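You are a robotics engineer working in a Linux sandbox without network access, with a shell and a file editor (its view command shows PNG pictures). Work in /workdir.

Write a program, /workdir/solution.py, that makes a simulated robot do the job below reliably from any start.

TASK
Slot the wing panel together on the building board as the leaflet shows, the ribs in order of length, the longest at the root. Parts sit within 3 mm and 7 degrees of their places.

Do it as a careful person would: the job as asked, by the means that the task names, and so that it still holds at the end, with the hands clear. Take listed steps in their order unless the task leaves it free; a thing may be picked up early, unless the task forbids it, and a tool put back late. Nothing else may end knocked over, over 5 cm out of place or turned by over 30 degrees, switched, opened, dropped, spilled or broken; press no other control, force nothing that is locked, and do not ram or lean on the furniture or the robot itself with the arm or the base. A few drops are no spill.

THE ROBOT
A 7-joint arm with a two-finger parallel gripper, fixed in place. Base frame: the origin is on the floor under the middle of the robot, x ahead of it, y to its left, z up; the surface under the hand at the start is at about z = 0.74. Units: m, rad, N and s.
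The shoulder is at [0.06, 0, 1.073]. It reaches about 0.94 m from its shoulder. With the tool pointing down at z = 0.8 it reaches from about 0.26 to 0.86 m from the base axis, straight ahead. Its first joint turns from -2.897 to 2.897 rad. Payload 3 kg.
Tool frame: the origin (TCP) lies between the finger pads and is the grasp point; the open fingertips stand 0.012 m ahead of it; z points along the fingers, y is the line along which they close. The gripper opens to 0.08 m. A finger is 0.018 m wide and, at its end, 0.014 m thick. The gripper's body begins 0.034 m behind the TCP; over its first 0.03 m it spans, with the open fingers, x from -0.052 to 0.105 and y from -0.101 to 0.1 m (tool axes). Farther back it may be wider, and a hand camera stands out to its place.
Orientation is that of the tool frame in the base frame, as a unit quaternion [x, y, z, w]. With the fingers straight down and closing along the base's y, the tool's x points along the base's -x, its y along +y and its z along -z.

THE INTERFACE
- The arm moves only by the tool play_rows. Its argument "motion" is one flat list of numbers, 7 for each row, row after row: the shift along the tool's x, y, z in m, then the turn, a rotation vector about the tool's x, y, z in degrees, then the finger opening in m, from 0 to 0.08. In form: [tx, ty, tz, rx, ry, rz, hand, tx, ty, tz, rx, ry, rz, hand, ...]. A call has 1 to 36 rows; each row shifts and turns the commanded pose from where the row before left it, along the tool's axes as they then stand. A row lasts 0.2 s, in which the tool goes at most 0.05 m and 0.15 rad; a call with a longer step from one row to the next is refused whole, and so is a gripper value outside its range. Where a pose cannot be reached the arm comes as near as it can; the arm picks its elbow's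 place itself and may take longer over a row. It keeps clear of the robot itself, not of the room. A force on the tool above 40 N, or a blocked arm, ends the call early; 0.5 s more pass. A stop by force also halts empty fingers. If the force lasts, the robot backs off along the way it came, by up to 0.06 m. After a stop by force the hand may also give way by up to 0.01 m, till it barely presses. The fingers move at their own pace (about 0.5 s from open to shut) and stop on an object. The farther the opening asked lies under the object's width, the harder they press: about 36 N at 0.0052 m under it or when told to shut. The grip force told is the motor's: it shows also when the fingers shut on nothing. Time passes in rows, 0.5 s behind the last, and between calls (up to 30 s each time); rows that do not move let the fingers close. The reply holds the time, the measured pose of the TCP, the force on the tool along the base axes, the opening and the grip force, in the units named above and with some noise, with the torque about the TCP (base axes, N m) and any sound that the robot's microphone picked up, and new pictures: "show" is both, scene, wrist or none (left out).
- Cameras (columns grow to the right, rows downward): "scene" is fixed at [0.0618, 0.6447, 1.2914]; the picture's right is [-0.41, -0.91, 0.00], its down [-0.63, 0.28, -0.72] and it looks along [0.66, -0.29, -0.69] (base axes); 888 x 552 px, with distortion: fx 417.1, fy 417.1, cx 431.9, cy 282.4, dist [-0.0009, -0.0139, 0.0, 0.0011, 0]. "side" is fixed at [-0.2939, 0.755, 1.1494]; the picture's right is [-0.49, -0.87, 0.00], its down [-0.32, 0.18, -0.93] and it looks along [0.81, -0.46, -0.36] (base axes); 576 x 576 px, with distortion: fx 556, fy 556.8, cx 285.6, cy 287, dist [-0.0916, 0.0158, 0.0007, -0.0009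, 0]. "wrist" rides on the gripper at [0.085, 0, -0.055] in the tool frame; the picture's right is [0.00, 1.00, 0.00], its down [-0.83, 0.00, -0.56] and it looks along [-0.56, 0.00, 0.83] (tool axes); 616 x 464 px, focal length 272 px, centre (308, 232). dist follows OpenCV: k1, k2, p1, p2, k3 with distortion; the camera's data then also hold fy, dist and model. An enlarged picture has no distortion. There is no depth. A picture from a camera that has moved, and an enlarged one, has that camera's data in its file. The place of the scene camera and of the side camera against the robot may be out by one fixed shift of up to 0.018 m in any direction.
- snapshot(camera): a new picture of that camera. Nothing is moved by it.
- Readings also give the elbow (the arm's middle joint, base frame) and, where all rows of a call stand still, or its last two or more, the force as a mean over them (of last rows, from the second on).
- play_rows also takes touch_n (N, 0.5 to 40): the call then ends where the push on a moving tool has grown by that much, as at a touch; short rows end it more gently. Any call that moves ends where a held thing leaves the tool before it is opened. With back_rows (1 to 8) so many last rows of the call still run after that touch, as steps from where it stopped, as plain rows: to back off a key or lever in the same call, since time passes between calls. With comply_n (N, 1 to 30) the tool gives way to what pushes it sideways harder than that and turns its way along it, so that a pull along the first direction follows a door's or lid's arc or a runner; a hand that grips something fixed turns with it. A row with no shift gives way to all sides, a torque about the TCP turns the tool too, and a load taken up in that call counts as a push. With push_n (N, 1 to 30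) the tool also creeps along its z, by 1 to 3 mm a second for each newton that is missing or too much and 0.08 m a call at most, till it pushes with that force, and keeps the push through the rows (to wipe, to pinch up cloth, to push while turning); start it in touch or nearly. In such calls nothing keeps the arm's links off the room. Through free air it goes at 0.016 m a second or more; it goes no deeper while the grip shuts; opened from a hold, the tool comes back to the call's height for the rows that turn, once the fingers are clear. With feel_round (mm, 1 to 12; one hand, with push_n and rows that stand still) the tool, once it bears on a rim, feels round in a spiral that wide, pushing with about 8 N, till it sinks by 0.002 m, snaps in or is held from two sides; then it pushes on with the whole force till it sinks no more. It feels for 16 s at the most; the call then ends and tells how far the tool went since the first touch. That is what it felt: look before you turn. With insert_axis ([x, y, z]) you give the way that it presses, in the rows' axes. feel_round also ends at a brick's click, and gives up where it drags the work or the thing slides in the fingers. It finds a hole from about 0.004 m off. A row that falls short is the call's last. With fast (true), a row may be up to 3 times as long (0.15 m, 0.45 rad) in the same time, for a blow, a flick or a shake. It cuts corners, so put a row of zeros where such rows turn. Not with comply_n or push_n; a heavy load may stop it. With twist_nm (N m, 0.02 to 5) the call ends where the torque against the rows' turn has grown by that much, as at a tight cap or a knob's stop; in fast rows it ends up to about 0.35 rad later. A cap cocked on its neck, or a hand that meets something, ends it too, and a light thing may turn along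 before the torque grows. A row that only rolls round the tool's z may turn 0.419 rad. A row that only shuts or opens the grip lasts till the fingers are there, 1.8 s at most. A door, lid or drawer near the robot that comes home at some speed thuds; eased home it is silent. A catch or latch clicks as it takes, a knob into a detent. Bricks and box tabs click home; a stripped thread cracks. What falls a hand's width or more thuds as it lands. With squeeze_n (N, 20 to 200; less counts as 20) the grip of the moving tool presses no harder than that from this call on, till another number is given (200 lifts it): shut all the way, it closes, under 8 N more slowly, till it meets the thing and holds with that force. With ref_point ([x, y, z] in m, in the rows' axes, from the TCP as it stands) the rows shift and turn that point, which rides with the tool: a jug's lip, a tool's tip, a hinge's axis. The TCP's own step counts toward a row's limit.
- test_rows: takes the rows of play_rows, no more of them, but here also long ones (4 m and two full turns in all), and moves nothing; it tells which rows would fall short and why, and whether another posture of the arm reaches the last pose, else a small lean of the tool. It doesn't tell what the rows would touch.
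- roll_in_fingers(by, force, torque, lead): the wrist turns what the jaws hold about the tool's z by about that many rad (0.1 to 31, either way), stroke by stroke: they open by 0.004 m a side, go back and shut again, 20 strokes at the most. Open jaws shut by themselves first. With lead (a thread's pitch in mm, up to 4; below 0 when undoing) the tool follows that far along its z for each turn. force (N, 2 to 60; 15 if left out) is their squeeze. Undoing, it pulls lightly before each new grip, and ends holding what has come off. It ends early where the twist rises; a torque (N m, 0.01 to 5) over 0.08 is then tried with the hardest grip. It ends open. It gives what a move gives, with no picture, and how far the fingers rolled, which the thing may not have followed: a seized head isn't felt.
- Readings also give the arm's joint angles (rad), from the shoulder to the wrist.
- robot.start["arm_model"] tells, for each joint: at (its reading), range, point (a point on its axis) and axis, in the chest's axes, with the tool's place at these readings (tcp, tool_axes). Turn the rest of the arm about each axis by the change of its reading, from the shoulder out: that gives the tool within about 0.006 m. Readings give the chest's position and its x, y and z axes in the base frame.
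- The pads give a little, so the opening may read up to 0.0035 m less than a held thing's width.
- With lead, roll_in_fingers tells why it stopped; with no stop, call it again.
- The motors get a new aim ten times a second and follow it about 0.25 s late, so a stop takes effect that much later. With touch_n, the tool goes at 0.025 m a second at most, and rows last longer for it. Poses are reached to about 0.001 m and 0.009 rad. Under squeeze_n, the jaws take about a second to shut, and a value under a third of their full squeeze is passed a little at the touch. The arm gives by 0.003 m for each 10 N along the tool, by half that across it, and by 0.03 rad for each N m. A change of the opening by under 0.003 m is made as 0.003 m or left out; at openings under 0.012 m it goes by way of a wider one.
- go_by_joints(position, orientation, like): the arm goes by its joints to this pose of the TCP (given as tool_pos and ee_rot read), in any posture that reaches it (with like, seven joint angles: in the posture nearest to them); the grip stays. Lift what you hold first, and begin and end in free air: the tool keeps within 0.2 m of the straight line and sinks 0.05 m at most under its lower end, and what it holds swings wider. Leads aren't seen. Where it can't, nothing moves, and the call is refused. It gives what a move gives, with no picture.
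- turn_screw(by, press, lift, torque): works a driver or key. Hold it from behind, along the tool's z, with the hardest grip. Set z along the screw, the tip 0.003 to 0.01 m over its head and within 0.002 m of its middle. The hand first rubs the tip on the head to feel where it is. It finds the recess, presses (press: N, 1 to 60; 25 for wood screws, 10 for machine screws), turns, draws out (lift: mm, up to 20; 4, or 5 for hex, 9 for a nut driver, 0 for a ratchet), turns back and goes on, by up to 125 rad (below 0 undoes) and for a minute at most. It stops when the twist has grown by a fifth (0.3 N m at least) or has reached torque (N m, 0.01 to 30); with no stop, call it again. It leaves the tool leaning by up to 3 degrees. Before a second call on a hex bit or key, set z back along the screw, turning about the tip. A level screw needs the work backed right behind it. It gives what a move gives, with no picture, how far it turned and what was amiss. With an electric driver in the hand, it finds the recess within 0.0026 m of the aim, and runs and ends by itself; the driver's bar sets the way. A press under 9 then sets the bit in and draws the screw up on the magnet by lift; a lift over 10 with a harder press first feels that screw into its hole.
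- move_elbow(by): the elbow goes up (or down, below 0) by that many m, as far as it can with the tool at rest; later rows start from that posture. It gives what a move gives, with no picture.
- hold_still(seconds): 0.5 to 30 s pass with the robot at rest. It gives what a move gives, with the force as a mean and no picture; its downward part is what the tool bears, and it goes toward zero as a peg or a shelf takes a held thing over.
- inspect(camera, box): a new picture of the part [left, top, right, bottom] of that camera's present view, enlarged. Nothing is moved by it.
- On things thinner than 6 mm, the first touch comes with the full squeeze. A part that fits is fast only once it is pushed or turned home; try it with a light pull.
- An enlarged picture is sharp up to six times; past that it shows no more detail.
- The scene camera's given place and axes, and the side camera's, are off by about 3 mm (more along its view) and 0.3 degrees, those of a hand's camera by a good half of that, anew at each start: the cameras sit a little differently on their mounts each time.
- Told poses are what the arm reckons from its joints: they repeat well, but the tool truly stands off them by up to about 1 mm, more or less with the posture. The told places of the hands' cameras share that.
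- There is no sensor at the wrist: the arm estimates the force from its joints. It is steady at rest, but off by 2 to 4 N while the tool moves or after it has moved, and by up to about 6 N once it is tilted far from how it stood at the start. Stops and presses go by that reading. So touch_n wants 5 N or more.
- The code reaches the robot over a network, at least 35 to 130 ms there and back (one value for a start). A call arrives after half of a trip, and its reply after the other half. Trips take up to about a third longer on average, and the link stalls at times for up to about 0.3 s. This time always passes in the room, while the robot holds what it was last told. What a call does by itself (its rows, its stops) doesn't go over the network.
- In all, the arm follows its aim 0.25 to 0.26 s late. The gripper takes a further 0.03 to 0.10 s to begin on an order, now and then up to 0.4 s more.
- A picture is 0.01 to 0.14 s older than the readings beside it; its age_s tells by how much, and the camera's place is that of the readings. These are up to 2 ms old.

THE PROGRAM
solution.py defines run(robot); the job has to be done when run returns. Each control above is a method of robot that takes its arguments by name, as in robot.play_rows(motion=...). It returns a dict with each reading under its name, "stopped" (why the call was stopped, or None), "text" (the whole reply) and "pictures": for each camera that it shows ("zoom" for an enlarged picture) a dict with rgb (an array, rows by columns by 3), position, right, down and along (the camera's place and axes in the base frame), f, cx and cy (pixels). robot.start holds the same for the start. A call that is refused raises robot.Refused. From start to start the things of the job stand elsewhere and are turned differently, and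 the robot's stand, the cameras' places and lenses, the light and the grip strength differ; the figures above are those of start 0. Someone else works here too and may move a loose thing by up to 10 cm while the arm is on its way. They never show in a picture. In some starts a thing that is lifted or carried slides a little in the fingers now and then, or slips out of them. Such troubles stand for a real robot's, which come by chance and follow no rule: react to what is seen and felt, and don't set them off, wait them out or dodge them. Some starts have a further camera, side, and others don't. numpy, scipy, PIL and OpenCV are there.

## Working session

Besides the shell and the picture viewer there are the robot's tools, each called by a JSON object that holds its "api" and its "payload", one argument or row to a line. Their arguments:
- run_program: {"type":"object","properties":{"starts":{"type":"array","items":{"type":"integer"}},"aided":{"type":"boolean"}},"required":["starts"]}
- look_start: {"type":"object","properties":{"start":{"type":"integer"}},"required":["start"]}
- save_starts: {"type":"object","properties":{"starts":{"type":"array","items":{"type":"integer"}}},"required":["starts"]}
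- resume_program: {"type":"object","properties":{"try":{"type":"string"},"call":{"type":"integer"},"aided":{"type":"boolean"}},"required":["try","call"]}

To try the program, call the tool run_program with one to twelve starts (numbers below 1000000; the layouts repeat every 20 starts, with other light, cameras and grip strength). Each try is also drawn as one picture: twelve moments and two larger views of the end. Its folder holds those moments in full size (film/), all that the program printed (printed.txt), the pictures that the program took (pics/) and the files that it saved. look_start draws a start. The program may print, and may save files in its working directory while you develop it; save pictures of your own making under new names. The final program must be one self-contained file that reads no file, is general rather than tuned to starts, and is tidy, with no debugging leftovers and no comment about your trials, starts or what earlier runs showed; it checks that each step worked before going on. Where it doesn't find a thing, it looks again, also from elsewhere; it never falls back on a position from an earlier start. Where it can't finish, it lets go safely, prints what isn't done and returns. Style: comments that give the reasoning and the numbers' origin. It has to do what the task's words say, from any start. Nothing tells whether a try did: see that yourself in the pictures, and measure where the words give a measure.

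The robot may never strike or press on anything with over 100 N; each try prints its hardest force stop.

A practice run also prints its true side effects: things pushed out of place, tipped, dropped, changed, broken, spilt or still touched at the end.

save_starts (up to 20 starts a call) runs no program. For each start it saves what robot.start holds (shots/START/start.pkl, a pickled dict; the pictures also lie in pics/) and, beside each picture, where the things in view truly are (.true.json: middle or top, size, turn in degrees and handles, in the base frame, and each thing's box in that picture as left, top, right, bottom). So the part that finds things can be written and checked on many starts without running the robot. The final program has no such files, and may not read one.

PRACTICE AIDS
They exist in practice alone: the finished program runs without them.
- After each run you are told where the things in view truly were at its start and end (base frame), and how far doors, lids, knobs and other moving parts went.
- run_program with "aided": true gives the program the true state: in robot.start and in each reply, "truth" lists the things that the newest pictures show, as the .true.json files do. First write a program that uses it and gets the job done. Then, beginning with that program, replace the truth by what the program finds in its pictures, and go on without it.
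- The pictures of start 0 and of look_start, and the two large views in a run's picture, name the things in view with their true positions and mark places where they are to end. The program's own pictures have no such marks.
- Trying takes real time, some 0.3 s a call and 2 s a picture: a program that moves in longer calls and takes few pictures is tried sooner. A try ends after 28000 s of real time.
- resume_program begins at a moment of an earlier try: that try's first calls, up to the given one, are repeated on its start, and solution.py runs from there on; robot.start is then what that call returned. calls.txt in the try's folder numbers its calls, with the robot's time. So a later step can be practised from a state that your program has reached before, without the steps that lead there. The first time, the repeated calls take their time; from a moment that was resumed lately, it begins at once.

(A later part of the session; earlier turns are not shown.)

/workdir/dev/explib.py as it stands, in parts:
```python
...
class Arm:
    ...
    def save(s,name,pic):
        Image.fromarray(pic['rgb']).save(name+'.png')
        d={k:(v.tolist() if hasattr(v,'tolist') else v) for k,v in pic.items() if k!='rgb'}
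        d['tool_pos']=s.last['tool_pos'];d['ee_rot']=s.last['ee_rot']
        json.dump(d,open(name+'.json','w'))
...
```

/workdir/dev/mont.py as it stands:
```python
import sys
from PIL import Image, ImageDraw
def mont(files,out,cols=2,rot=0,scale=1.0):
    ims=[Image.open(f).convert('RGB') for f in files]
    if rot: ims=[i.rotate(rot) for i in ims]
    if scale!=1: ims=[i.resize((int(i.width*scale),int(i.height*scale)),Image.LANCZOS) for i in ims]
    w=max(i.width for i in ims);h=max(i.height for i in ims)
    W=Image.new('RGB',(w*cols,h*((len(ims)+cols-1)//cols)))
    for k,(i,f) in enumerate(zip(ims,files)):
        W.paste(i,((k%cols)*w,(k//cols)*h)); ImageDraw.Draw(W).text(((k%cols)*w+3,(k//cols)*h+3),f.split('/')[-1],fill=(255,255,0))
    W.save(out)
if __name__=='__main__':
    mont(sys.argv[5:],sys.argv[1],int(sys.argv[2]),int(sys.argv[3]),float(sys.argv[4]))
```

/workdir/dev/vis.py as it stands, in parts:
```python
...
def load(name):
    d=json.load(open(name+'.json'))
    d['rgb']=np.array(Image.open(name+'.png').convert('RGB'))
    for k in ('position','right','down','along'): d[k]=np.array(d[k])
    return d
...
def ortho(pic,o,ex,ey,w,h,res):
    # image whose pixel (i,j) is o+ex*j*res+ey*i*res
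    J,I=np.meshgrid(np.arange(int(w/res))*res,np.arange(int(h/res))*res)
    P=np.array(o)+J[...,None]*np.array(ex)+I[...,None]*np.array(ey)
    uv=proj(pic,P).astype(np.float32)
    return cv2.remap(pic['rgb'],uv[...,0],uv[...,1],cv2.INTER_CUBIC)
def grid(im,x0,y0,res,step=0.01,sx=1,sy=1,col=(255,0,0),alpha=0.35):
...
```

View /tmp/m.png

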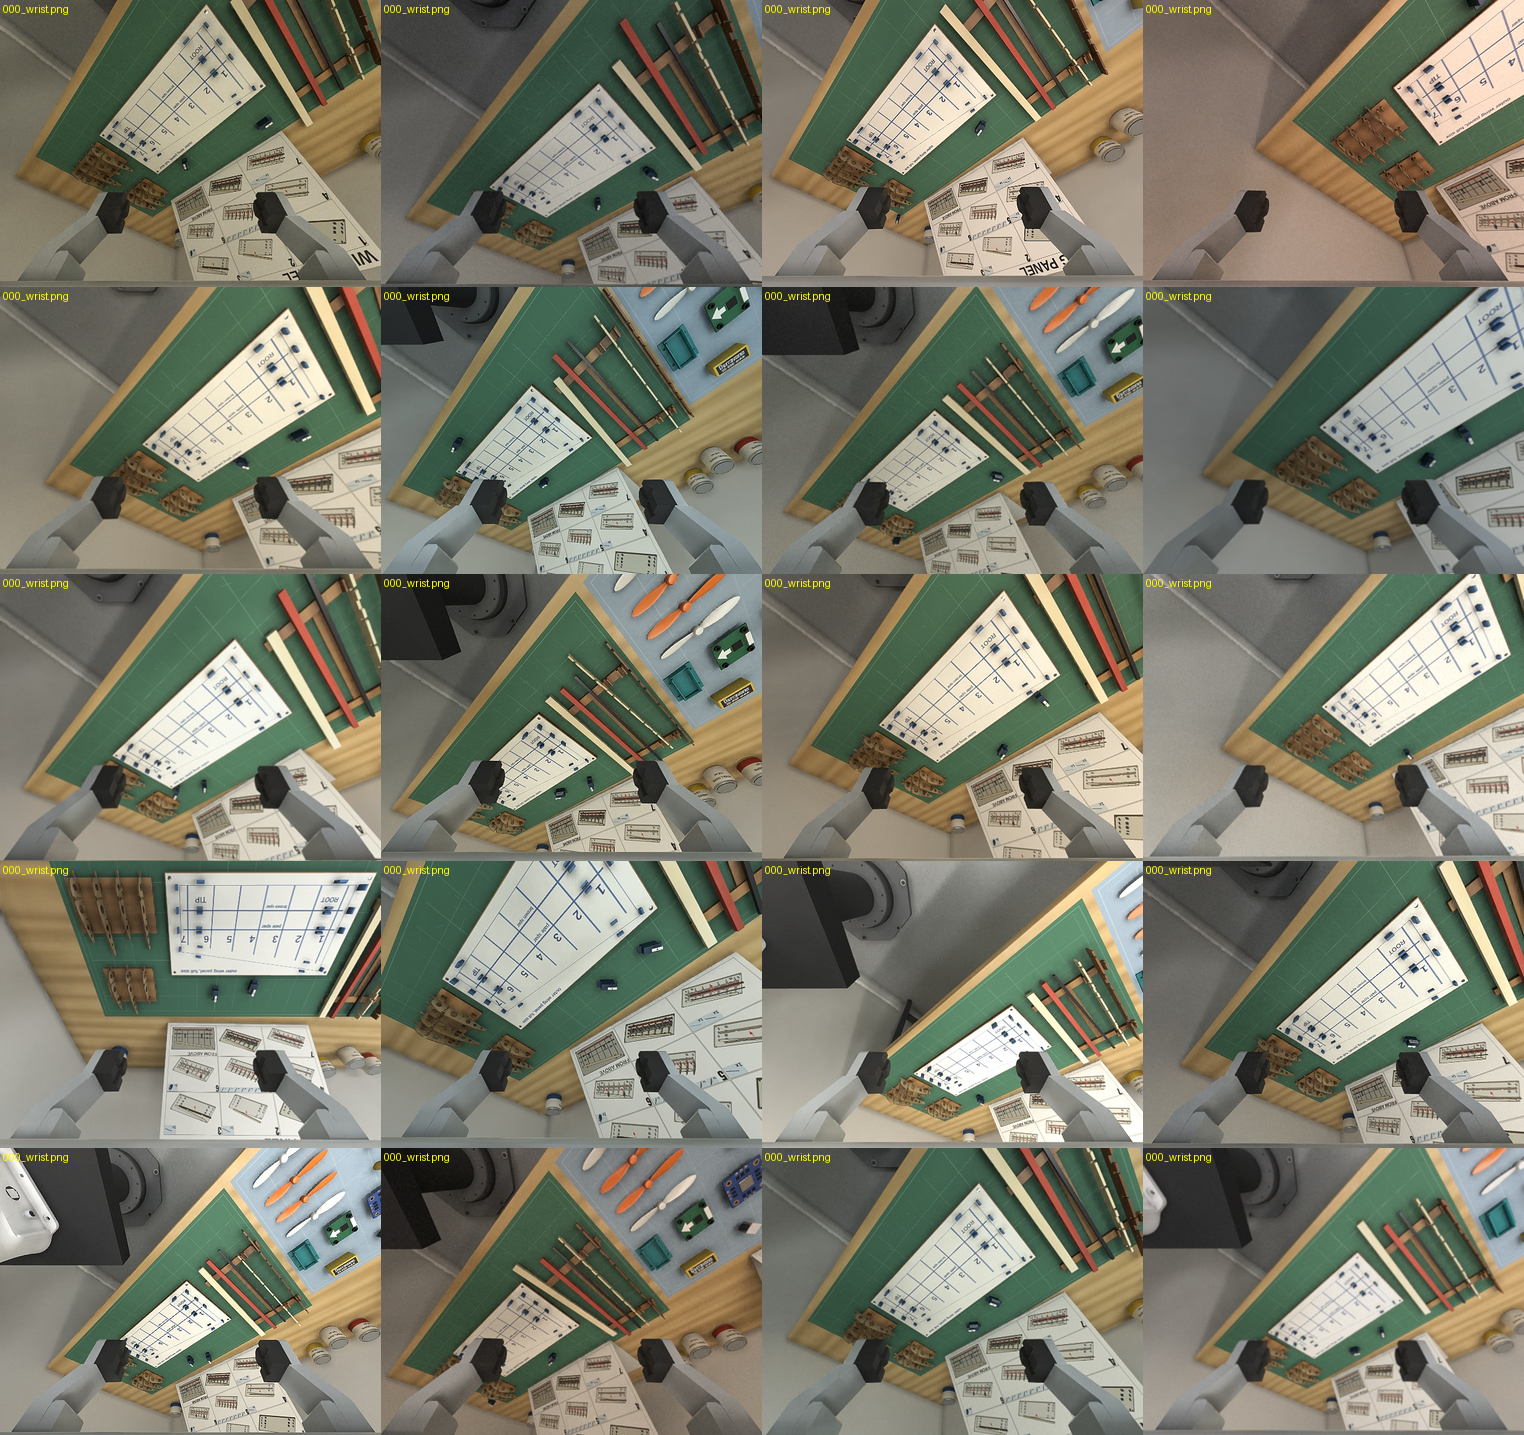

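```bash
cd /workdir; cat > dev/truthlib.py <<'E'
import json,glob,numpy as np,pickle
from scipy.spatial.transform import Rotation as Rot
def rz(a): return Rot.from_euler('z',a,degrees=True).as_matrix()
def things(i):
    out={}
    for cam in ('scene','side','wrist'):
        T=json.load(open(f'/workdir/shots/{i}/pics/000_{cam}.true.json'))
        T=T['things'] if isinstance(T,dict) else T
        for t in T: out[(t['name'],tuple(t['centre']))]=t
    return list(out.values())
def board(T):
    r1=[t for t in T if t['name']=='wing rib' and max(t['size'])>0.15][0]
    BR=rz(r1['yaw']-90);return BR,np.array([*r1['centre'][:2],0.75])-BR@[0.316,0.014,0],r1['yaw']-90
E
python3 - <<'E'
import sys;sys.path.insert(0,'dev')
from truthlib import *
for i in range(20):
    T=things(i);BR,Bt,y=board(T)
    L=[t for t in T if t['name']=='wing leaflet'][0]
    sv=[(np.round((BR.T@(np.array(t['centre'])-Bt))[:2]*1000).astype(int).tolist(),int((t['yaw']+90-y)%360)) for t in T if t['name']=='wing servo']
    print(i,y,np.round(BR.T@(np.array(L['centre'])-Bt)*1000),L['size'],L['yaw']-y,L['tilt'],sv,'sh',np.round(BR.T@(np.array([.06,0,.75])-Bt)*1000)[:2])
print(L)
E
```

```text
0 -45.0 [ 57. 359. 123.] [0.42, 0.193, 0.265] -2.0 0 [([-135, 215], 180), ([100, 170], 239)] sh [ -72. -431.]Traceback (most recent call last):
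  File "<stdin>", line 5, in <module>
IndexError: list index out of range
```

```bash
cd /workdir; python3 - <<'E'
import sys;sys.path.insert(0,'dev')
from truthlib import *
import vis,cv2
from PIL import Image
ims=[]
for i in (2,6,9,17):
    T=things(i);BR,Bt,y=board(T)
    p=vis.load(f'shots/{i}/pics/000_wrist')
    im=vis.ortho(p,Bt+BR@[-0.65,0.5,-0.01],BR[:,0],-BR[:,1],1.3,0.75,0.0017)
    ims.append(vis.grid(im,-0.65,0.5,0.0017,0.1,1,-1))
Image.fromarray(np.vstack([np.hstack(ims[:2]),np.hstack(ims[2:])])).save('/tmp/m.png')
E
```

```text
(no output)
```

View /tmp/m.png

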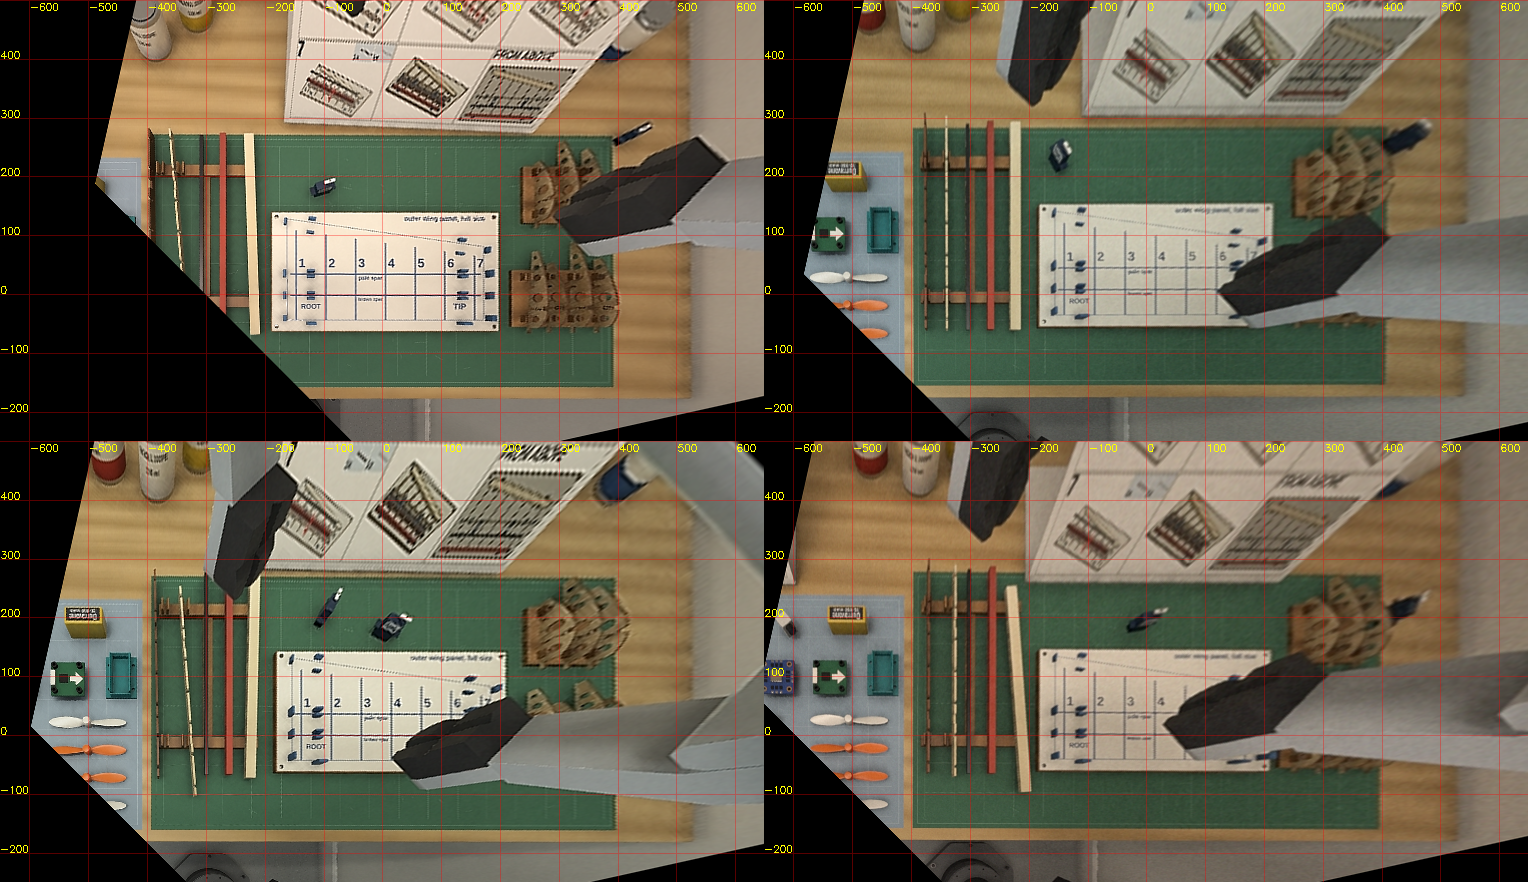

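```bash
cd /workdir; python3 - <<'E'
import sys;sys.path.insert(0,'dev')
from truthlib import *
for i in range(20):
    T=things(i);BR,Bt,y=board(T)
    L=[t for t in T if t['name']=='wing leaflet']
    sv=[(np.round((BR.T@(np.array(t['centre'])-Bt))[:2]*1000).astype(int).tolist(),int((t['yaw']+90-y)%360)) for t in T if t['name']=='wing servo']
    if L: L=L[0];print(i,y,np.round(BR.T@(np.array(L['centre'])-Bt)*1000),L['yaw']-y,end=' ')
    print(sv,'sh',np.round(BR.T@(np.array([.06,0,.75])-Bt)*1000)[:2])
print(L)
E
python3 dev/mont.py /tmp/m.png 2 180 1 runs/008_start1/018_look.png runs/008_start7/018_look.png runs/008_start3/020_wing_hover.png runs/008_start7/019_wing_grip.png
```

```text
0 -45.0 [ 57. 359. 123.] -2.0 [([-135, 215], 180), ([100, 170], 239)] sh [ -72. -431.]
[([31, 197], 223), ([-139, 194], 105)] sh [ -71. -530.]
[([-104, 178], 17), ([409, 269], 208)] sh [ -22. -481.]
[([-51, 214], 95), ([25, -91], 271)] sh [  29. -481.]
[([-91, 182], 172), ([54, 159], 116)] sh [ -71. -530.]
[([37, 162], 179), ([78, -102], 11)] sh [ -22. -481.]
[([-156, 213], 298), ([396, 238], 145)] sh [ -71. -481.]
[([-14, 166], 85), ([78, 182], 209)] sh [ -21. -531.]
[([185, 153], 27), ([111, 195], 226)] sh [ -21. -531.]
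[([-108, 202], 63), ([-6, 175], 332)] sh [ -71. -481.]
[([-132, 157], 95), ([25, 230], 26)] sh [ -71. -481.]
[([-417, 209], 122), ([124, 246], 266)] sh [ -21. -531.]
12 -90.0 [  3. 395. 123.] -1.0 [([-13, 171], 80), ([80, 188], 87)] sh [  86. -363.]
13 -45.0 [-41. 392. 123.] -4.0 [([-44, 190], 136), ([-145, 184], 151)] sh [  28. -431.]
[([137, 214], 91), ([-69, 181], 31)] sh [ 129. -581.]
[([-18, 208], 307), ([394, -19], 259)] sh [  29. -481.]
[([52, 197], 76), ([-10, 231], 69)] sh [ -21. -431.]
[([-22, 182], 10), ([390, 200], 75)] sh [ -22. -481.]
[([-46, 171], 292), ([53, 202], 321)] sh [ -71. -481.]
[([-70, 198], 242), ([52, 205], 153)] sh [  78. -481.]
[]
```

View /tmp/m.png

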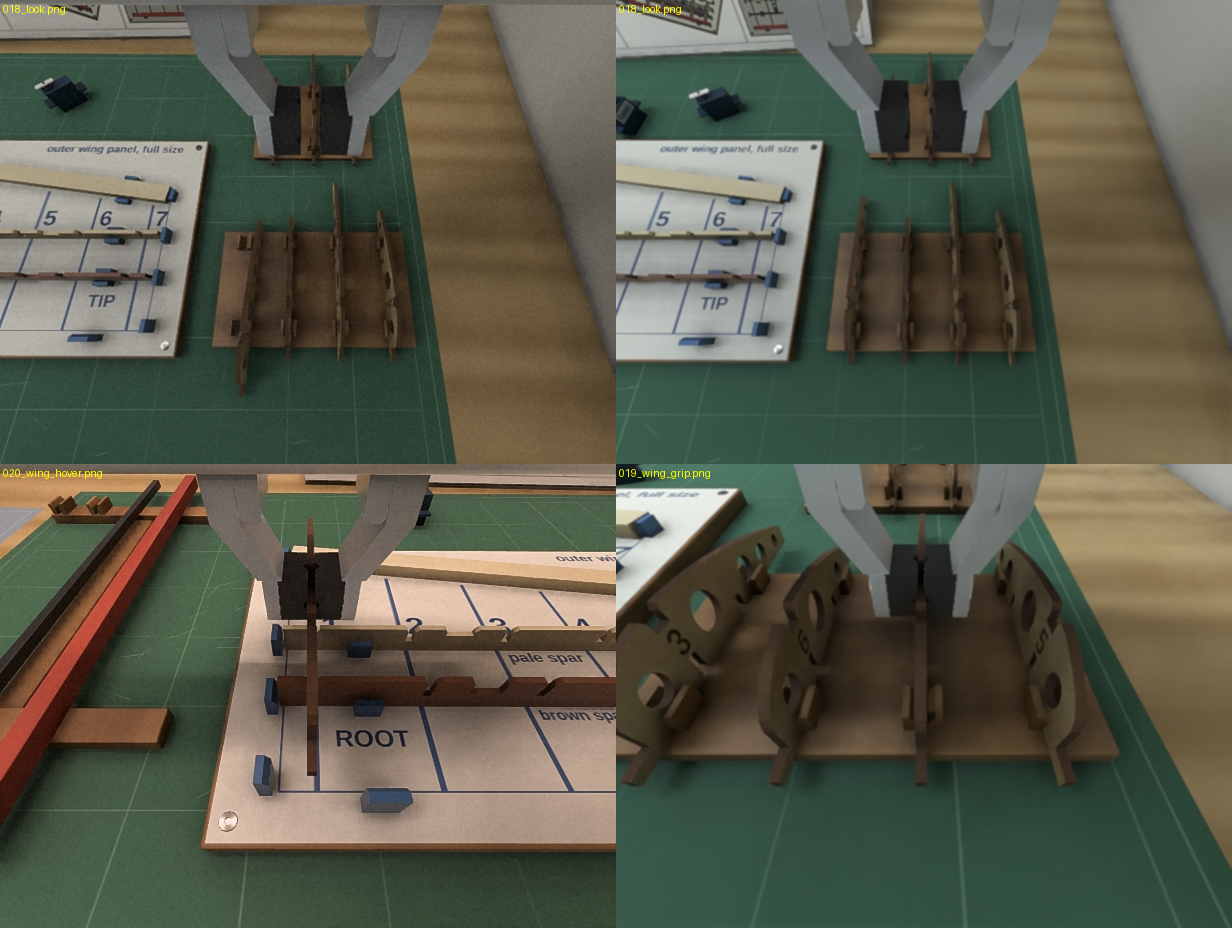

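```bash
cd /workdir; df -h . | tail -1; du -sh runs; ls runs/008_start1/pics | head -6; ls runs/008_start1/pics | wc -l; cat runs/008_start1/pics/$(ls runs/008_start1/pics | sed -n 9p) | head -c 700; echo; head -c 900 runs/008_start1/calls.txt; cat runs/008_start1/018_look.json | head -c 1500; ls runs/008_start1 | tail -5
```

```text
/dev/vda        252G  2.0G   80G   3% /
521M	runs
000_scene.json
000_scene.png
000_side.json
000_side.png
000_wrist.json
000_wrist.png
132
{"position": [0.3665, 0.3843, 0.9677], "right": [0.2584, 0.966, -0.0044], "down": [0.8005, -0.2117, 0.5608], "along": [0.5408, -0.1484, -0.828], "f": 271.9, "cx": 308.0, "cy": 232.0, "age_s": 0.084}
1 2.6 s play_rows
2 2.7 s snapshot
3 5.6 s play_rows
4 5.7 s snapshot
5 8.6 s play_rows
6 8.7 s snapshot
7 12.4 s play_rows
8 12.5 s snapshot
9 14.5 s play_rows
10 14.6 s snapshot
11 18.4 s play_rows
12 18.5 s snapshot
13 20.4 s play_rows
14 22.2 s play_rows
15 23.6 s play_rows
16 23.6 s snapshot
17 24.8 s play_rows
18 29.0 s play_rows
19 29.8 s play_rows
20 30.5 s play_rows
21 30.6 s snapshot
22 32.6 s play_rows
23 34.0 s play_rows
24 35.4 s play_rows
25 35.5 s snapshot
26 39.0 s play_rows
27 39.1 s snapshot
28 41.0 s play_rows
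29 42.8 s play_rows
30 44.0 s play_rows
31 44.1 s snapshot
32 45.4 s play_rows
33 49.7 s play_rows
34 50.5 s play_rows
35 51.3 s play_rows
36 51.3 s snapshot
37 53.3 s play_rows
38 54.7 s play_rows
39 56.1 s play_rows
40 56.2 s snapshot
41 59.9 s play_rows
42 60.0 s snapshot
43 61.8 s play_rows
44 63.5 s play_rows
45 64.9 s play_rows
46 65.0 s snapshot
47 66.3 s {"position": [0.6628, 0.0913, 0.978], "right": [-0.7101, 0.704, -0.0047], "down": [0.6595, 0.6676, 0.3454], "along": [0.2463, 0.2422, -0.9384], "f": 271.9, "cx": 308.0, "cy": 232.0, "age_s": 0.094, "tool_pos": [0.7111, 0.1391, 0.9028], "ee_rot": [-0.382, 0.916, -0.049, -0.111], "grip": 0.007, "BR": [[0.7080815999484739, 0.706130616681085, 0.0], [-0.706130616681085, 0.7080815999484739, 0.0], [0.0, 0.0, 1.0]], "Bt": [0.4865667716409165, 0.32447194959157677, 0.7502], "he": [0.0008212804832183317, -0.0006188224856993073, 4.592156800478467e-05, -0.0004248048661007454, -0.0005311121390081728, -4.527144617827196e-05], "truth": [{"name": "main spar", "centre": [0.487, 0.324, 0.759], "size": [0.33, 0.003, 0.019], "yaw": 135.0, "tilt": 0, "foot_top_z": [0.75, 0.769]}, {"name": "low spar", "centre": [0.512, 0.349, 0.757], "size": [0.33, 0.003, 0.015], "yaw": 135.0, "tilt": 0, "foot_top_z": [0.75, 0.765]}, {"name": "trailing edge", "centre": [0.556, 0.394, 0.754], "size": [0.33, 0.016, 0.008], "yaw": 127.0, "tilt": 0, "foot_top_z": [0.75, 0.758]}, {"name": "leading edge", "centre": [0.343, 0.553, 0.753], "size": [0.33, 0.01, 0.01], "yaw": 43.0, "tilt": 0, "foot_top_z": [0.748, 0.758]}, {"name": "carbon spar", "centre": [0.342, 0.61, 0.751], "size": [0.33, 0.006, 0.006], "yaw": 45.0, "tilt": 0, "foot_top_z": [0.748, 0.754]}, {"name": "wing rib", "centre": [0.719, 0.111, 0.759], "size": [0.152, 0.003, 0.027], "yaw": 45.0, "tilt":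 0, "foot_top_z": [0.746, 0.773]}, {"name": "wing rib", "centfilm
film.png
pics
printed.txt
solution.py
```

```bash
mkdir -p /workdir/src; cd /workdir; cat > src/a_base.py <<'E'
import cv2
import numpy as np
from scipy.optimize import least_squares
from scipy.spatial.transform import Rotation

TABLE = -10.0
BOARD = (-190.0, 190.0, -59.5, 139.5)


def pose(place=(0, 0, 0), yaw=0.0, pitch=0.0, roll=0.0):
    """A 4 x 4 pose from a place and angles about z, y and x."""
    matrix = np.eye(4)
    matrix[:3, :3] = Rotation.from_euler('ZYX', [yaw, pitch, roll], degrees=True).as_matrix()
    matrix[:3, 3] = place
    return matrix


def nudge(step):
    """A 4 x 4 pose from a shift (mm) and a rotation vector (rad)."""
    matrix = np.eye(4)
    matrix[:3, :3] = Rotation.from_rotvec(step[3:6]).as_matrix()
    matrix[:3, 3] = step[:3]
    return matrix


def shifted(matrix, by):
    matrix = matrix.copy()
    matrix[:3, 3] += by
    return matrix


def raised(matrix, by):
    return shifted(matrix, (0, 0, by))


def apply(matrix, points):
    return np.asarray(points, float) @ matrix[:3, :3].T + matrix[:3, 3]


def unit(vectors):
    return vectors / np.maximum(np.linalg.norm(vectors, axis=-1, keepdims=True), 1e-9)


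def direction(angle):
    return np.array([np.cos(np.radians(angle)), np.sin(np.radians(angle)), 0.0])


def bearing(vector):
    return np.degrees(np.arctan2(vector[1], vector[0]))


def lattice(xs, ys, zs):
    return np.stack(np.meshgrid(xs, ys, zs, indexing='ij'), -1).reshape(-1, 3).astype(float)


def spaced(low, high, step):
    return np.linspace(low, high, max(2, int(np.ceil((high - low) / step)) + 1))


inv = np.linalg.inv
norm = np.linalg.norm


class Box:
    """An upright or posed box, as an obstacle."""

    def __init__(self, x0, x1, y0, y1, z0, z1, at=None):
        self.limits = (x0, x1, y0, y1, z0, z1)
        self.low, self.high = np.array([x0, y0, z0], float), np.array([x1, y1, z1], float)
        self.at = np.eye(4) if at is None else at

    def placed(self, at):
        return Box(*self.limits, at @ self.at)

    def corners(self):
        return apply(self.at, lattice(*zip(self.low, self.high)))

    def skin(self, step):
        """Points on the faces, at most step apart."""
        points = lattice(*(spaced(a, b, step) for a, b in zip(self.low, self.high)))
        return apply(self.at, points[((points == self.low) | (points == self.high)).any(1)])

    def distance(self, points):
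        """Signed distance of each point, negative inside."""
        local = (points - self.at[:3, 3]) @ self.at[:3, :3]
        out = np.maximum(self.low - local, local - self.high)
        return norm(np.maximum(out, 0), axis=-1) + np.minimum(out.max(-1), 0)
E
cat > src/d_arm.py <<'E'


DOWN = pose(pitch=180)
TIP = 11.0
FINGER = 14.8
HAND = np.vstack([Box(-52, 35, -101, 101, -110, -34).skin(15), Box(35, 110, -25, 25, -80, -34).skin(15)])
FINGER_SKIN = np.vstack([Box(-9, 9, 0, FINGER, -7, TIP).skin(4.5),
                         Box(-10, 10, 0, 22, -18, -14).skin(7), Box(-10, 10, 0, 33, -34, -28).skin(7)])


def tool_pose(place, heading, pitch=0.0, roll=0.0):
    """The tool with its fingers down and its camera looking towards the heading."""
    return pose(place, heading, pitch, roll) @ DOWN


def finger_points(opening):
    one = FINGER_SKIN + (0, opening / 2, 0)
    return np.vstack([one, one * (1, -1, 1)])


class Arm:
    """Moves the tool to poses given in the board frame."""

    def __init__(self, robot):
        self.robot = robot
        self.reply = robot.start
        self.opening = 80.0
        self.board = np.eye(4)
        self.aim = self.told()
        model = robot.start['arm_model']
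        points = 1000 * np.array(model['point'])
        self.shoulder_in_base = 1000 * np.array(robot.start['chest position']) + points[1]
        self.span = norm(points[3] - points[1]) + norm(points[5] - points[3])
        to_wrist = (points[5] - 1000 * np.array(model['tcp']))
        axis = np.array(model['axis'][6])
        self.wrist_back = abs(to_wrist @ axis)
        self.wrist_aside = norm(np.cross(to_wrist, axis))

    def told(self):
        matrix = pose(1000 * np.array(self.reply['tool_pos']))
        matrix[:3, :3] = Rotation.from_quat(self.reply['ee_rot']).as_matrix()
        return matrix

    @property
    def tool(self):
        return inv(self.board) @ self.told()

    @property
    def shoulder(self):
        return apply(inv(self.board), self.shoulder_in_base)

    @property
    def width(self):
        return 1000 * self.reply['grip_width']

    def numbers(self, tool):
        """Place, heading, pitch and roll, with the heading on the side that the last joint can reach."""
        heading, pitch, roll = Rotation.from_matrix((tool @ DOWN)[:3, :3]).as_euler('ZYX', degrees=True)
        middle = self.easy_heading(tool[:3, 3])
        return np.array([*tool[:3, 3], middle + (heading - middle + 180) % 360 - 180, pitch, roll])

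    def easy_heading(self, place):
        return bearing(place - self.shoulder) + 45

    def twist(self, tool):
        return self.numbers(tool)[3] - self.easy_heading(tool[:3, 3])

    def slack(self, tool):
        """How many mm the arm could still stretch at this pose."""
        axis = tool[:3, 2]
        out = tool[:3, 3] - self.wrist_back * axis - self.shoulder
        return self.span - norm(out - self.wrist_aside * unit(out - axis * (out @ axis)))

    def reaches(self, tool):
        return (self.slack(tool) > 8 and abs(self.twist(tool)) < 150
                and norm((tool[:3, 3] - self.shoulder)[:2]) > 230)

    def play(self, rows, **options):
        for first in range(0, len(rows), 36):
            motion = [float(value) for row in rows[first:first + 36] for value in row]
            self.reply = self.robot.play_rows(motion=motion, **options)
            if self.reply['stopped']:
                return False
        return True

    def rest(self, count):
        return [[0] * 6 + [self.opening / 1000]] * count

    def path(self, goals, step):
        """Poses from the present aim through the goals, each at most step mm and 7 degrees from the last."""
        poses, start = [], self.numbers(inv(self.board) @ self.aim)
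        for goal in map(self.numbers, goals):
            count = int(max(norm(goal[:3] - start[:3]) / step, np.abs(goal[3:] - start[3:]).sum() / 7)) + 1
            poses += [tool_pose(n[:3], *n[3:]) for n in np.linspace(start, goal, count + 1)[1:]]
            start = goal
        return poses

    def go(self, *goals, step=40.0, still=0, **options):
        """Moves through the goals; False if the move was stopped."""
        rows, last = [], inv(self.board) @ self.aim
        for tool in self.path(goals, step):
            move = inv(last) @ tool
            turn = Rotation.from_matrix(move[:3, :3]).as_rotvec(degrees=True)
            rows.append([*move[:3, 3] / 1000, *turn, self.opening / 1000])
            last = tool
        done = self.play(rows + self.rest(still), **options)
        self.aim = self.board @ last
        self.trim(0.4 if done and norm(self.tool[:3, 3] - last[:3, 3]) < 4 else 1.0)
        return done

    def trim(self, share):
        error = inv(self.aim) @ self.told()
        self.aim = self.aim @ nudge(share * np.r_[error[:3, 3], Rotation.from_matrix(error[:3, :3]).as_rotvec()])

    def grip(self, opening):
        self.opening = opening
        for _ in range(3):
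            if self.play(self.rest(3)):
                return
            self.trim(1.0)

    def raise_elbow(self):
        if abs(self.reply['joint angles'][2]) > 0.25:
            self.reply = self.robot.move_elbow(by=0.2)
            self.trim(1.0)
E
cat > dev/collect.py <<'E'

# ---------------------------------------------------------------- dev only: truth-driven data collection
import json, time
CAMERA=np.array([[0,-0.8281,-0.5606,85],[1,0,0,0],[0,-0.5606,0.8281,-55],[0,0,0,1.]])
class View:
    def __init__(s,p):
        s.rgb=p['rgb'];s.told=pose(1000*np.array(p['position']))
        s.told[:3,:3]=Rotation.from_matrix(np.column_stack([p['right'],p['down'],p['along']])).as_matrix()
        s.f=p['f'];s.c=np.array([p['cx'],p['cy']])-.5;s.at=s.told
    def project(s,P):
        d=(P-s.at[:3,3])@s.at[:3,:3];return d[...,:2]/np.maximum(d[...,2:],1)*s.f+s.c
    def back(s,uv,z=0):
        d=np.c_[(uv-s.c)/s.f,np.ones(len(uv))]@s.at[:3,:3].T
        return s.at[:3,3]+d*((z-s.at[2,3])/d[:,2])[:,None]
RIBX=[-148.63,-98.99,-49.39,0.2,49.77,99.09,148.77]
PLAN=np.array([(0,RIBX[k],y) for k in range(7) for y in np.arange(-34,104-7*k,4) if min(abs(y),abs(y-36))>5]+
  [(1,x,y) for y in (0.6,35.94,-40.45) for x in np.arange(-110,110,5) if abs((x+25)%50-25)>6])
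def find_lines(c,half):
    g=c.rgb[...,0].astype(np.float32);S=PLAN
    P=np.c_[S[:,1:3],np.zeros(len(S))];n=np.eye(3)[S[:,0].astype(int)];s=np.linspace(-half,half,41)
    uv=c.project(P[:,None]+s[None,:,None]*n[:,None]).astype(np.float32);h,w=g.shape
    ok=((uv>1).all((1,2)))&(uv[...,0]<w-2).all(1)&(uv[...,1]<h-2).all(1)
    v=cv2.remap(g,uv[...,0],uv[...,1],cv2.INTER_LINEAR)
    l=v[:,:3].mean(1);r=v[:,-3:].mean(1)
    d=1-v/np.maximum(l[:,None]+(r-l)[:,None]*np.linspace(0,1,41),1)
    ok&=(np.abs(l-r)<0.05*(l+r))&(d.max(1)>0.15)&(l>70)
    d=np.clip(d-0.3*d.max(1,keepdims=True),0,None);W=np.maximum(d.sum(1),1e-9);m=(d*s).sum(1)/W
    ok&=np.sqrt((d*(s-m[:,None])**2).sum(1)/W)<1.2
    return S[ok],c.project(P+m[:,None]*n)[ok]
def line_err(c,S,uv):
    i=np.arange(len(S));a=S[:,0].astype(int);return c.back(uv)[i,a]-S[i,1+a]
class Dev:
    def __init__(s,robot):
        s.r=robot;s.a=Arm(robot);s.he=np.eye(4);s.truth=robot.start['truth'];s.log=[];s.f=open('log.txt','w')
        r1=[t for t in s.truth if t['name']=='wing rib' and t['size'][0]>0.15][0]
        s.a.board=pose([1000*r1['centre'][0],1000*r1['centre'][1],751.5],r1['yaw']-90)@pose([-316,-14,0]);s.seen={}
        play=s.a.play
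        def p2(rows,**k):
            ok=play(rows,**k);t=s.a.reply
            if not ok and 'touch_n' not in k or (not ok and 'touch' not in str(t['stopped'])): s.say('STOP',t['clock'],str(t['stopped'])[:150])
            for l in t['text'].split('\n'):
                if 'sound' in l or 'hear' in l: s.say('SOUND',t['clock'],l[:100])
            return ok
        s.a.play=p2
    def say(s,*a): print(*a,flush=True);print(*a,file=s.f,flush=True)
    def note(s,*a): print(*a,file=s.f,flush=True)
    def snap(s,tag,box=None):
        r=s.r.snapshot(camera='wrist') if box is None else s.r.inspect(camera='wrist',box=box)
        p=r['pictures']['wrist' if box is None else 'zoom'];s.truth=r.get('truth') or [];s.a.reply=r if 'tool_pos' in r else s.a.reply
        v=View(p);v.at=inv(s.a.board)@v.told@s.he
        s.log.append(dict(tag=tag,told=v.told.tolist(),f=v.f,c=v.c.tolist(),tool=s.a.told().tolist(),grip=s.a.width,truth=s.truth,box=box,q=s.a.reply['joint angles']))
        json.dump(dict(board=s.a.board.tolist(),he=s.he.tolist(),log=s.log),open('log.json','w'))
        for t in s.truth:
            k=(t['name'],round(max(t['size'][:2]),3))
            if t['name']=='wing servo': continue
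            c=apply(inv(s.a.board),1000*np.array(t['centre'])+(0,0,1.5))
            if k in s.seen and k!=getattr(s,'cur',None) and norm(c-s.seen[k])>4: s.say('MOVED',k,np.round(s.seen[k]),np.round(c),t['tilt'],tag,s.a.reply['clock'])
            s.seen[k]=c
        return v
    def view_from(s,cam,heading,pitch=0):
        T=tool_pose((0,0,0),heading,pitch);T[:3,3]=np.array(cam)-T[:3,:3]@CAMERA[:3,3];return T
    def free(s,T):
        P=apply(T,np.vstack([HAND,finger_points(80)]));return (240+0.49*(P[:,2]+10)-P[:,1]).min()
    def travel(s,T,still=1):
        now=s.a.tool;way=[]
        if now[2,3]<80: way.append(raised(now,85-now[2,3]))
        if T[2,3]<80: way.append(raised(T,85-T[2,3]))
        return s.a.go(*way,T,still=still)
    def look(s,tag,C,yaw,half,side,height,off):
        C=np.array([C[0],C[1],0.]);cam=C-off*direction(side)+(0,0,height)
        for _ in range(60):
            h=bearing(C-cam);m=s.a.easy_heading(cam);h=m+np.clip((h-m+180)%360-180,-135,135)
            T=s.view_from(cam,h)
            if s.a.slack(T)<25: cam+=10*unit((s.a.shoulder-cam)*(1,1,0))
            elif s.free(T)<10: cam[1]-=10
            elif norm((T[:3,3]-s.a.shoulder)[:2])<270: cam-=10*unit((s.a.shoulder-cam)*(1,1,0))
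            else: break
        s.a.opening=80;s.travel(T)
        at=s.a.tool@CAMERA;d=(Box(-half[0],half[0],-half[1],half[1],-10,30,pose(C,yaw)).corners()-at[:3,3])@at[:3,:3]
        uv=d[:,:2]/d[:,2:]*272+(308,232);lo=np.maximum(uv.min(0),0);hi=np.minimum(uv.max(0),(616,464))
        return s.snap(tag,[int(v) for v in (*lo,*hi)])
    def station(s,tag,C,yaw,half):
        big=half[0]>150
        sides=sorted((yaw-90,yaw+90),key=lambda a:abs((a-s.a.numbers(s.a.tool)[3]+180)%360-180))
        return [s.look(tag,C,yaw,half,a,250 if big else 200,130 if big else 150) for a in sides]
    def calib(s):
        V=[]
        for cam,h,p in (((0,-60,300),90,0),((-300,-80,300),90,0),((-200,30,220),0,0),((-100,-67,115),90,0),((100,-67,115),90,0),((200,30,220),180,0),((300,-80,300),90,0),((0,20,260),90,28)):
            s.travel(s.view_from(cam,h,p),still=2);V.append(s.snap('cal'))
        B=s.a.board;n=len(V)
        def place(x):
            b=inv(B@pose(x[6:9],np.degrees(x[9])));he=nudge(x[:6])
            for i,v in enumerate(V): v.at=b@v.told@he@nudge(x[10+6*i:16+6*i])
        x=np.zeros(10+6*n);sig=np.r_[2,2,3,.005,.005,.005,100,100,1,1,np.tile([.3,.3,.3,.0007,.0007,.0007],n)]
        for half in (7,5,3):
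            place(x);M=[find_lines(v,half) for v in V]
            def res(x):
                place(x);return np.concatenate([line_err(v,*m)/0.5 for v,m in zip(V,M)]+[x/sig])
            x=least_squares(res,x,loss='soft_l1',x_scale=np.minimum(sig,1)).x
        s.note('cal',np.round(x[:10]*[1,1,1,1e3,1e3,1e3,1,1,1,1e3],2),[len(m[0]) for m in M],np.round(x[10:].reshape(-1,6)*[1,1,1,1e3,1e3,1e3],2))
        s.he=nudge(x[:6]);s.a.board=B@pose(x[6:9],np.degrees(x[9]));s.seen={}
    def things(s,name,L=None):
        out=[]
        for t in s.truth:
            if t['name']==name and (L is None or abs(max(t['size'])*1000-L)<2.5):
                out.append((apply(inv(s.a.board),1000*np.array(t['centre'])+(0,0,s.a.board[2,3]-750)),t['yaw']-bearing(s.a.board[:3,0]),t['tilt']))
        return out
    def tell(s,name,L):
        T=s.things(name,L);t=s.a.tool
        if not T: return 'unseen'
        c,y,tl=min(T,key=lambda q:norm(q[0]-t[:3,3]));return '[%s t%s g%.1f]'%(' '.join('%.1f'%v for v in apply(inv(t),c)),tl,s.a.width)
    def transfer(s,tag,name,L,at,G,w,target,clear,half):
        a=s.a;pick=at@G;put=target@G;s.cur=(name,round((L or 330)/1000,3))
        a.opening=w+5
        s.travel(raised(pick,40),still=2);s.snap(tag+'_above')
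        if not a.go(pick,step=10,touch_n=10) and a.tool[2,3]>pick[2,3]+3: s.say(tag,'blocked on the way down',np.round(a.tool[:3,3]-pick[:3,3],1))
        a.grip(0);s.snap(tag+'_grip');l1=s.tell(name,L);t0=a.reply['clock']
        ok=a.go(raised(pick,20),step=10) and s.travel(raised(put,clear+6)) and a.go(raised(put,clear))
        s.snap(tag+'_hover');l2=s.tell(name,L)
        if not ok or a.width<1:
            s.say(tag,'LOST',t0,np.round(a.tool[:3,3]),[(np.round(c),round(y),t) for c,y,t in s.things(name,L)]);a.grip(40)
            s.station(tag+'_lost',a.tool[:3,3],90,(140,140));s.say([(np.round(c),round(y),t) for c,y,t in s.things(name,L)]);return
        a.go(raised(put,-1),step=4,touch_n=8);e=a.tool[:3,3]-put[:3,3];l3=str(np.round(e,1))+str(np.round(a.reply['force']))
        if e[2]>1.5:
            a.go(raised(put,-1),step=2,touch_n=10);e=a.tool[:3,3]-put[:3,3];l3+=' again'+str(np.round(e,1))+str(np.round(a.reply['force']))
        if e[2]>1.5:
            a.play(a.rest(3),push_n=12,feel_round=3);a.trim(1);l3+=' felt'+str(np.round(a.tool[:3,3]-put[:3,3],1));s.note(a.reply['text'])
        s.snap(tag+'_seat');l3+=s.tell(name,L)
        a.grip(max(w+4,8));a.go(raised(a.tool,30),step=15)
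        s.station(tag+'_done',target[:3,3]+target[:3,0]*(25 if L and L>100 else 0),bearing(target[:3,0]),half)
        T=s.things(name,L);c,y,tl=min(T,key=lambda q:norm(q[0]-target[:3,3])) if T else (np.zeros(3),0,-1)
        s.note(tag,l1,l2,l3,'END',np.round(c,1),round(y),tl,np.round(a.reply['joint angles'],1));s.cur=None
        return c
def run(robot):
    j=Dev(robot);a=j.a;j.calib()
    j.station('S_strips',(-300,100),90,(210,120));j.station('S_front',(296,10),90,(130,100));j.station('S_rear',(296,185),90,(110,80))
    def strip(tag,name,w,h,tip,Y,Z,ang,off,clear):
        c=j.seen.get((name,0.33),(-300,100,0));j.station(tag+'_loose',c,90,(185,45))
        if not j.things(name): j.say('unseen',name);return
        c,y,tl=j.things(name)[0]
        j.transfer(tag,name,None,pose(c-(0,0,h/2),y%180),tool_pose((-off,0,tip+TIP),0),w,pose((0,Y,Z),180+ang),clear,(180,30))
    strip('te','trailing edge',16,8,1.5,98.9,0,-8,0,15)
    strip('main','main spar',3,19,6,0,0,0,0,18)
    strip('low','low spar',3,15,5,36,0,0,0,18)
    for k,L in enumerate((152,144,138,130,124,116,109)):
        c=j.seen.get(('wing rib',L/1000),(296,100,0));j.station('rib%d_loose'%k,c,90,(95,35))
        if not j.things('wing rib',L): j.say('unseen',L);continue
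        c,y,tl=j.things('wing rib',L)[0];at=pose(c,y%180)@pose((41.7-(152.1-7.03*k)/2,0,-13.5))
        for p in (0,-8,-14,-20):
            G=tool_pose((18,0,23),0,p)
            if a.slack(at@G)>20: break
        j.transfer('rib%d'%k,'wing rib',L,at,G,3,pose((-150+50*k,0,0),90),25,(90,25))
    SV=[]
    for e in j.log[:8]:
        j.truth=e['truth']
        for t in j.things('wing servo'):
            if all(norm(t[0]-u[0])>10 for u in SV): SV.append(t)
    for X,(c,y,tl) in zip((-75,75),SV):
        j.station('servo_loose',c,y+90,(45,45))
        T=j.things('wing servo')
        if not T: j.say('servo gone',c);continue
        c2,y,tl=min(T,key=lambda t:norm(t[0]-c))
        if norm(c2-c)>4: j.say('MOVED servo',c,c2)
        at=pose(c2-(0,0,15.2),y+90);G=tool_pose((0,0,25),0)
        if not a.reaches(at@G) or j.free(at@G)<-35: j.say('servo skipped',np.round(c2),round(y+90),round(a.slack(at@G)),round(j.free(at@G)));continue
        j.transfer('servo','wing servo',None,at,G,13,pose((X,18,0),90),25,(40,40))
    strip('le','leading edge',10,10,1,-37,4,0,25,22)
    strip('carbon','carbon spar',6,6,0,0,21.2,0,25,15)
    j.station('end',(0,35),0,(190,95));j.station('end',(0,35),90,(100,180))
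    print('clock',a.reply['clock'])
E
cat src/a_base.py src/d_arm.py dev/collect.py > solution.py; python3 -c "import solution"; python3 - <<'E'
import pickle,sys
sys.path.insert(0,'/workdir')
import solution as S, numpy as np
class R: pass
r=R();r.start=pickle.load(open('/workdir/shots/3/start.pkl','rb'))
a=S.Arm(r);print(a.span,a.wrist_back,a.wrist_aside,a.shoulder_in_base)
p=r.start['pictures']['wrist'];v=S.View(p);print(np.round(S.inv(a.told())@v.told,4))
E
```

```text
719.3287864006128 207.03072 87.98439422432594 [  59.8    0.  1073. ]
[[ 1.300e-03 -8.261e-01 -5.635e-01  8.600e+01]
 [ 1.000e+00  8.000e-04  1.100e-03  9.000e-01]
 [-4.000e-04 -5.635e-01  8.261e-01 -5.680e+01]
 [ 0.000e+00  0.000e+00  0.000e+00  1.000e+00]]
```

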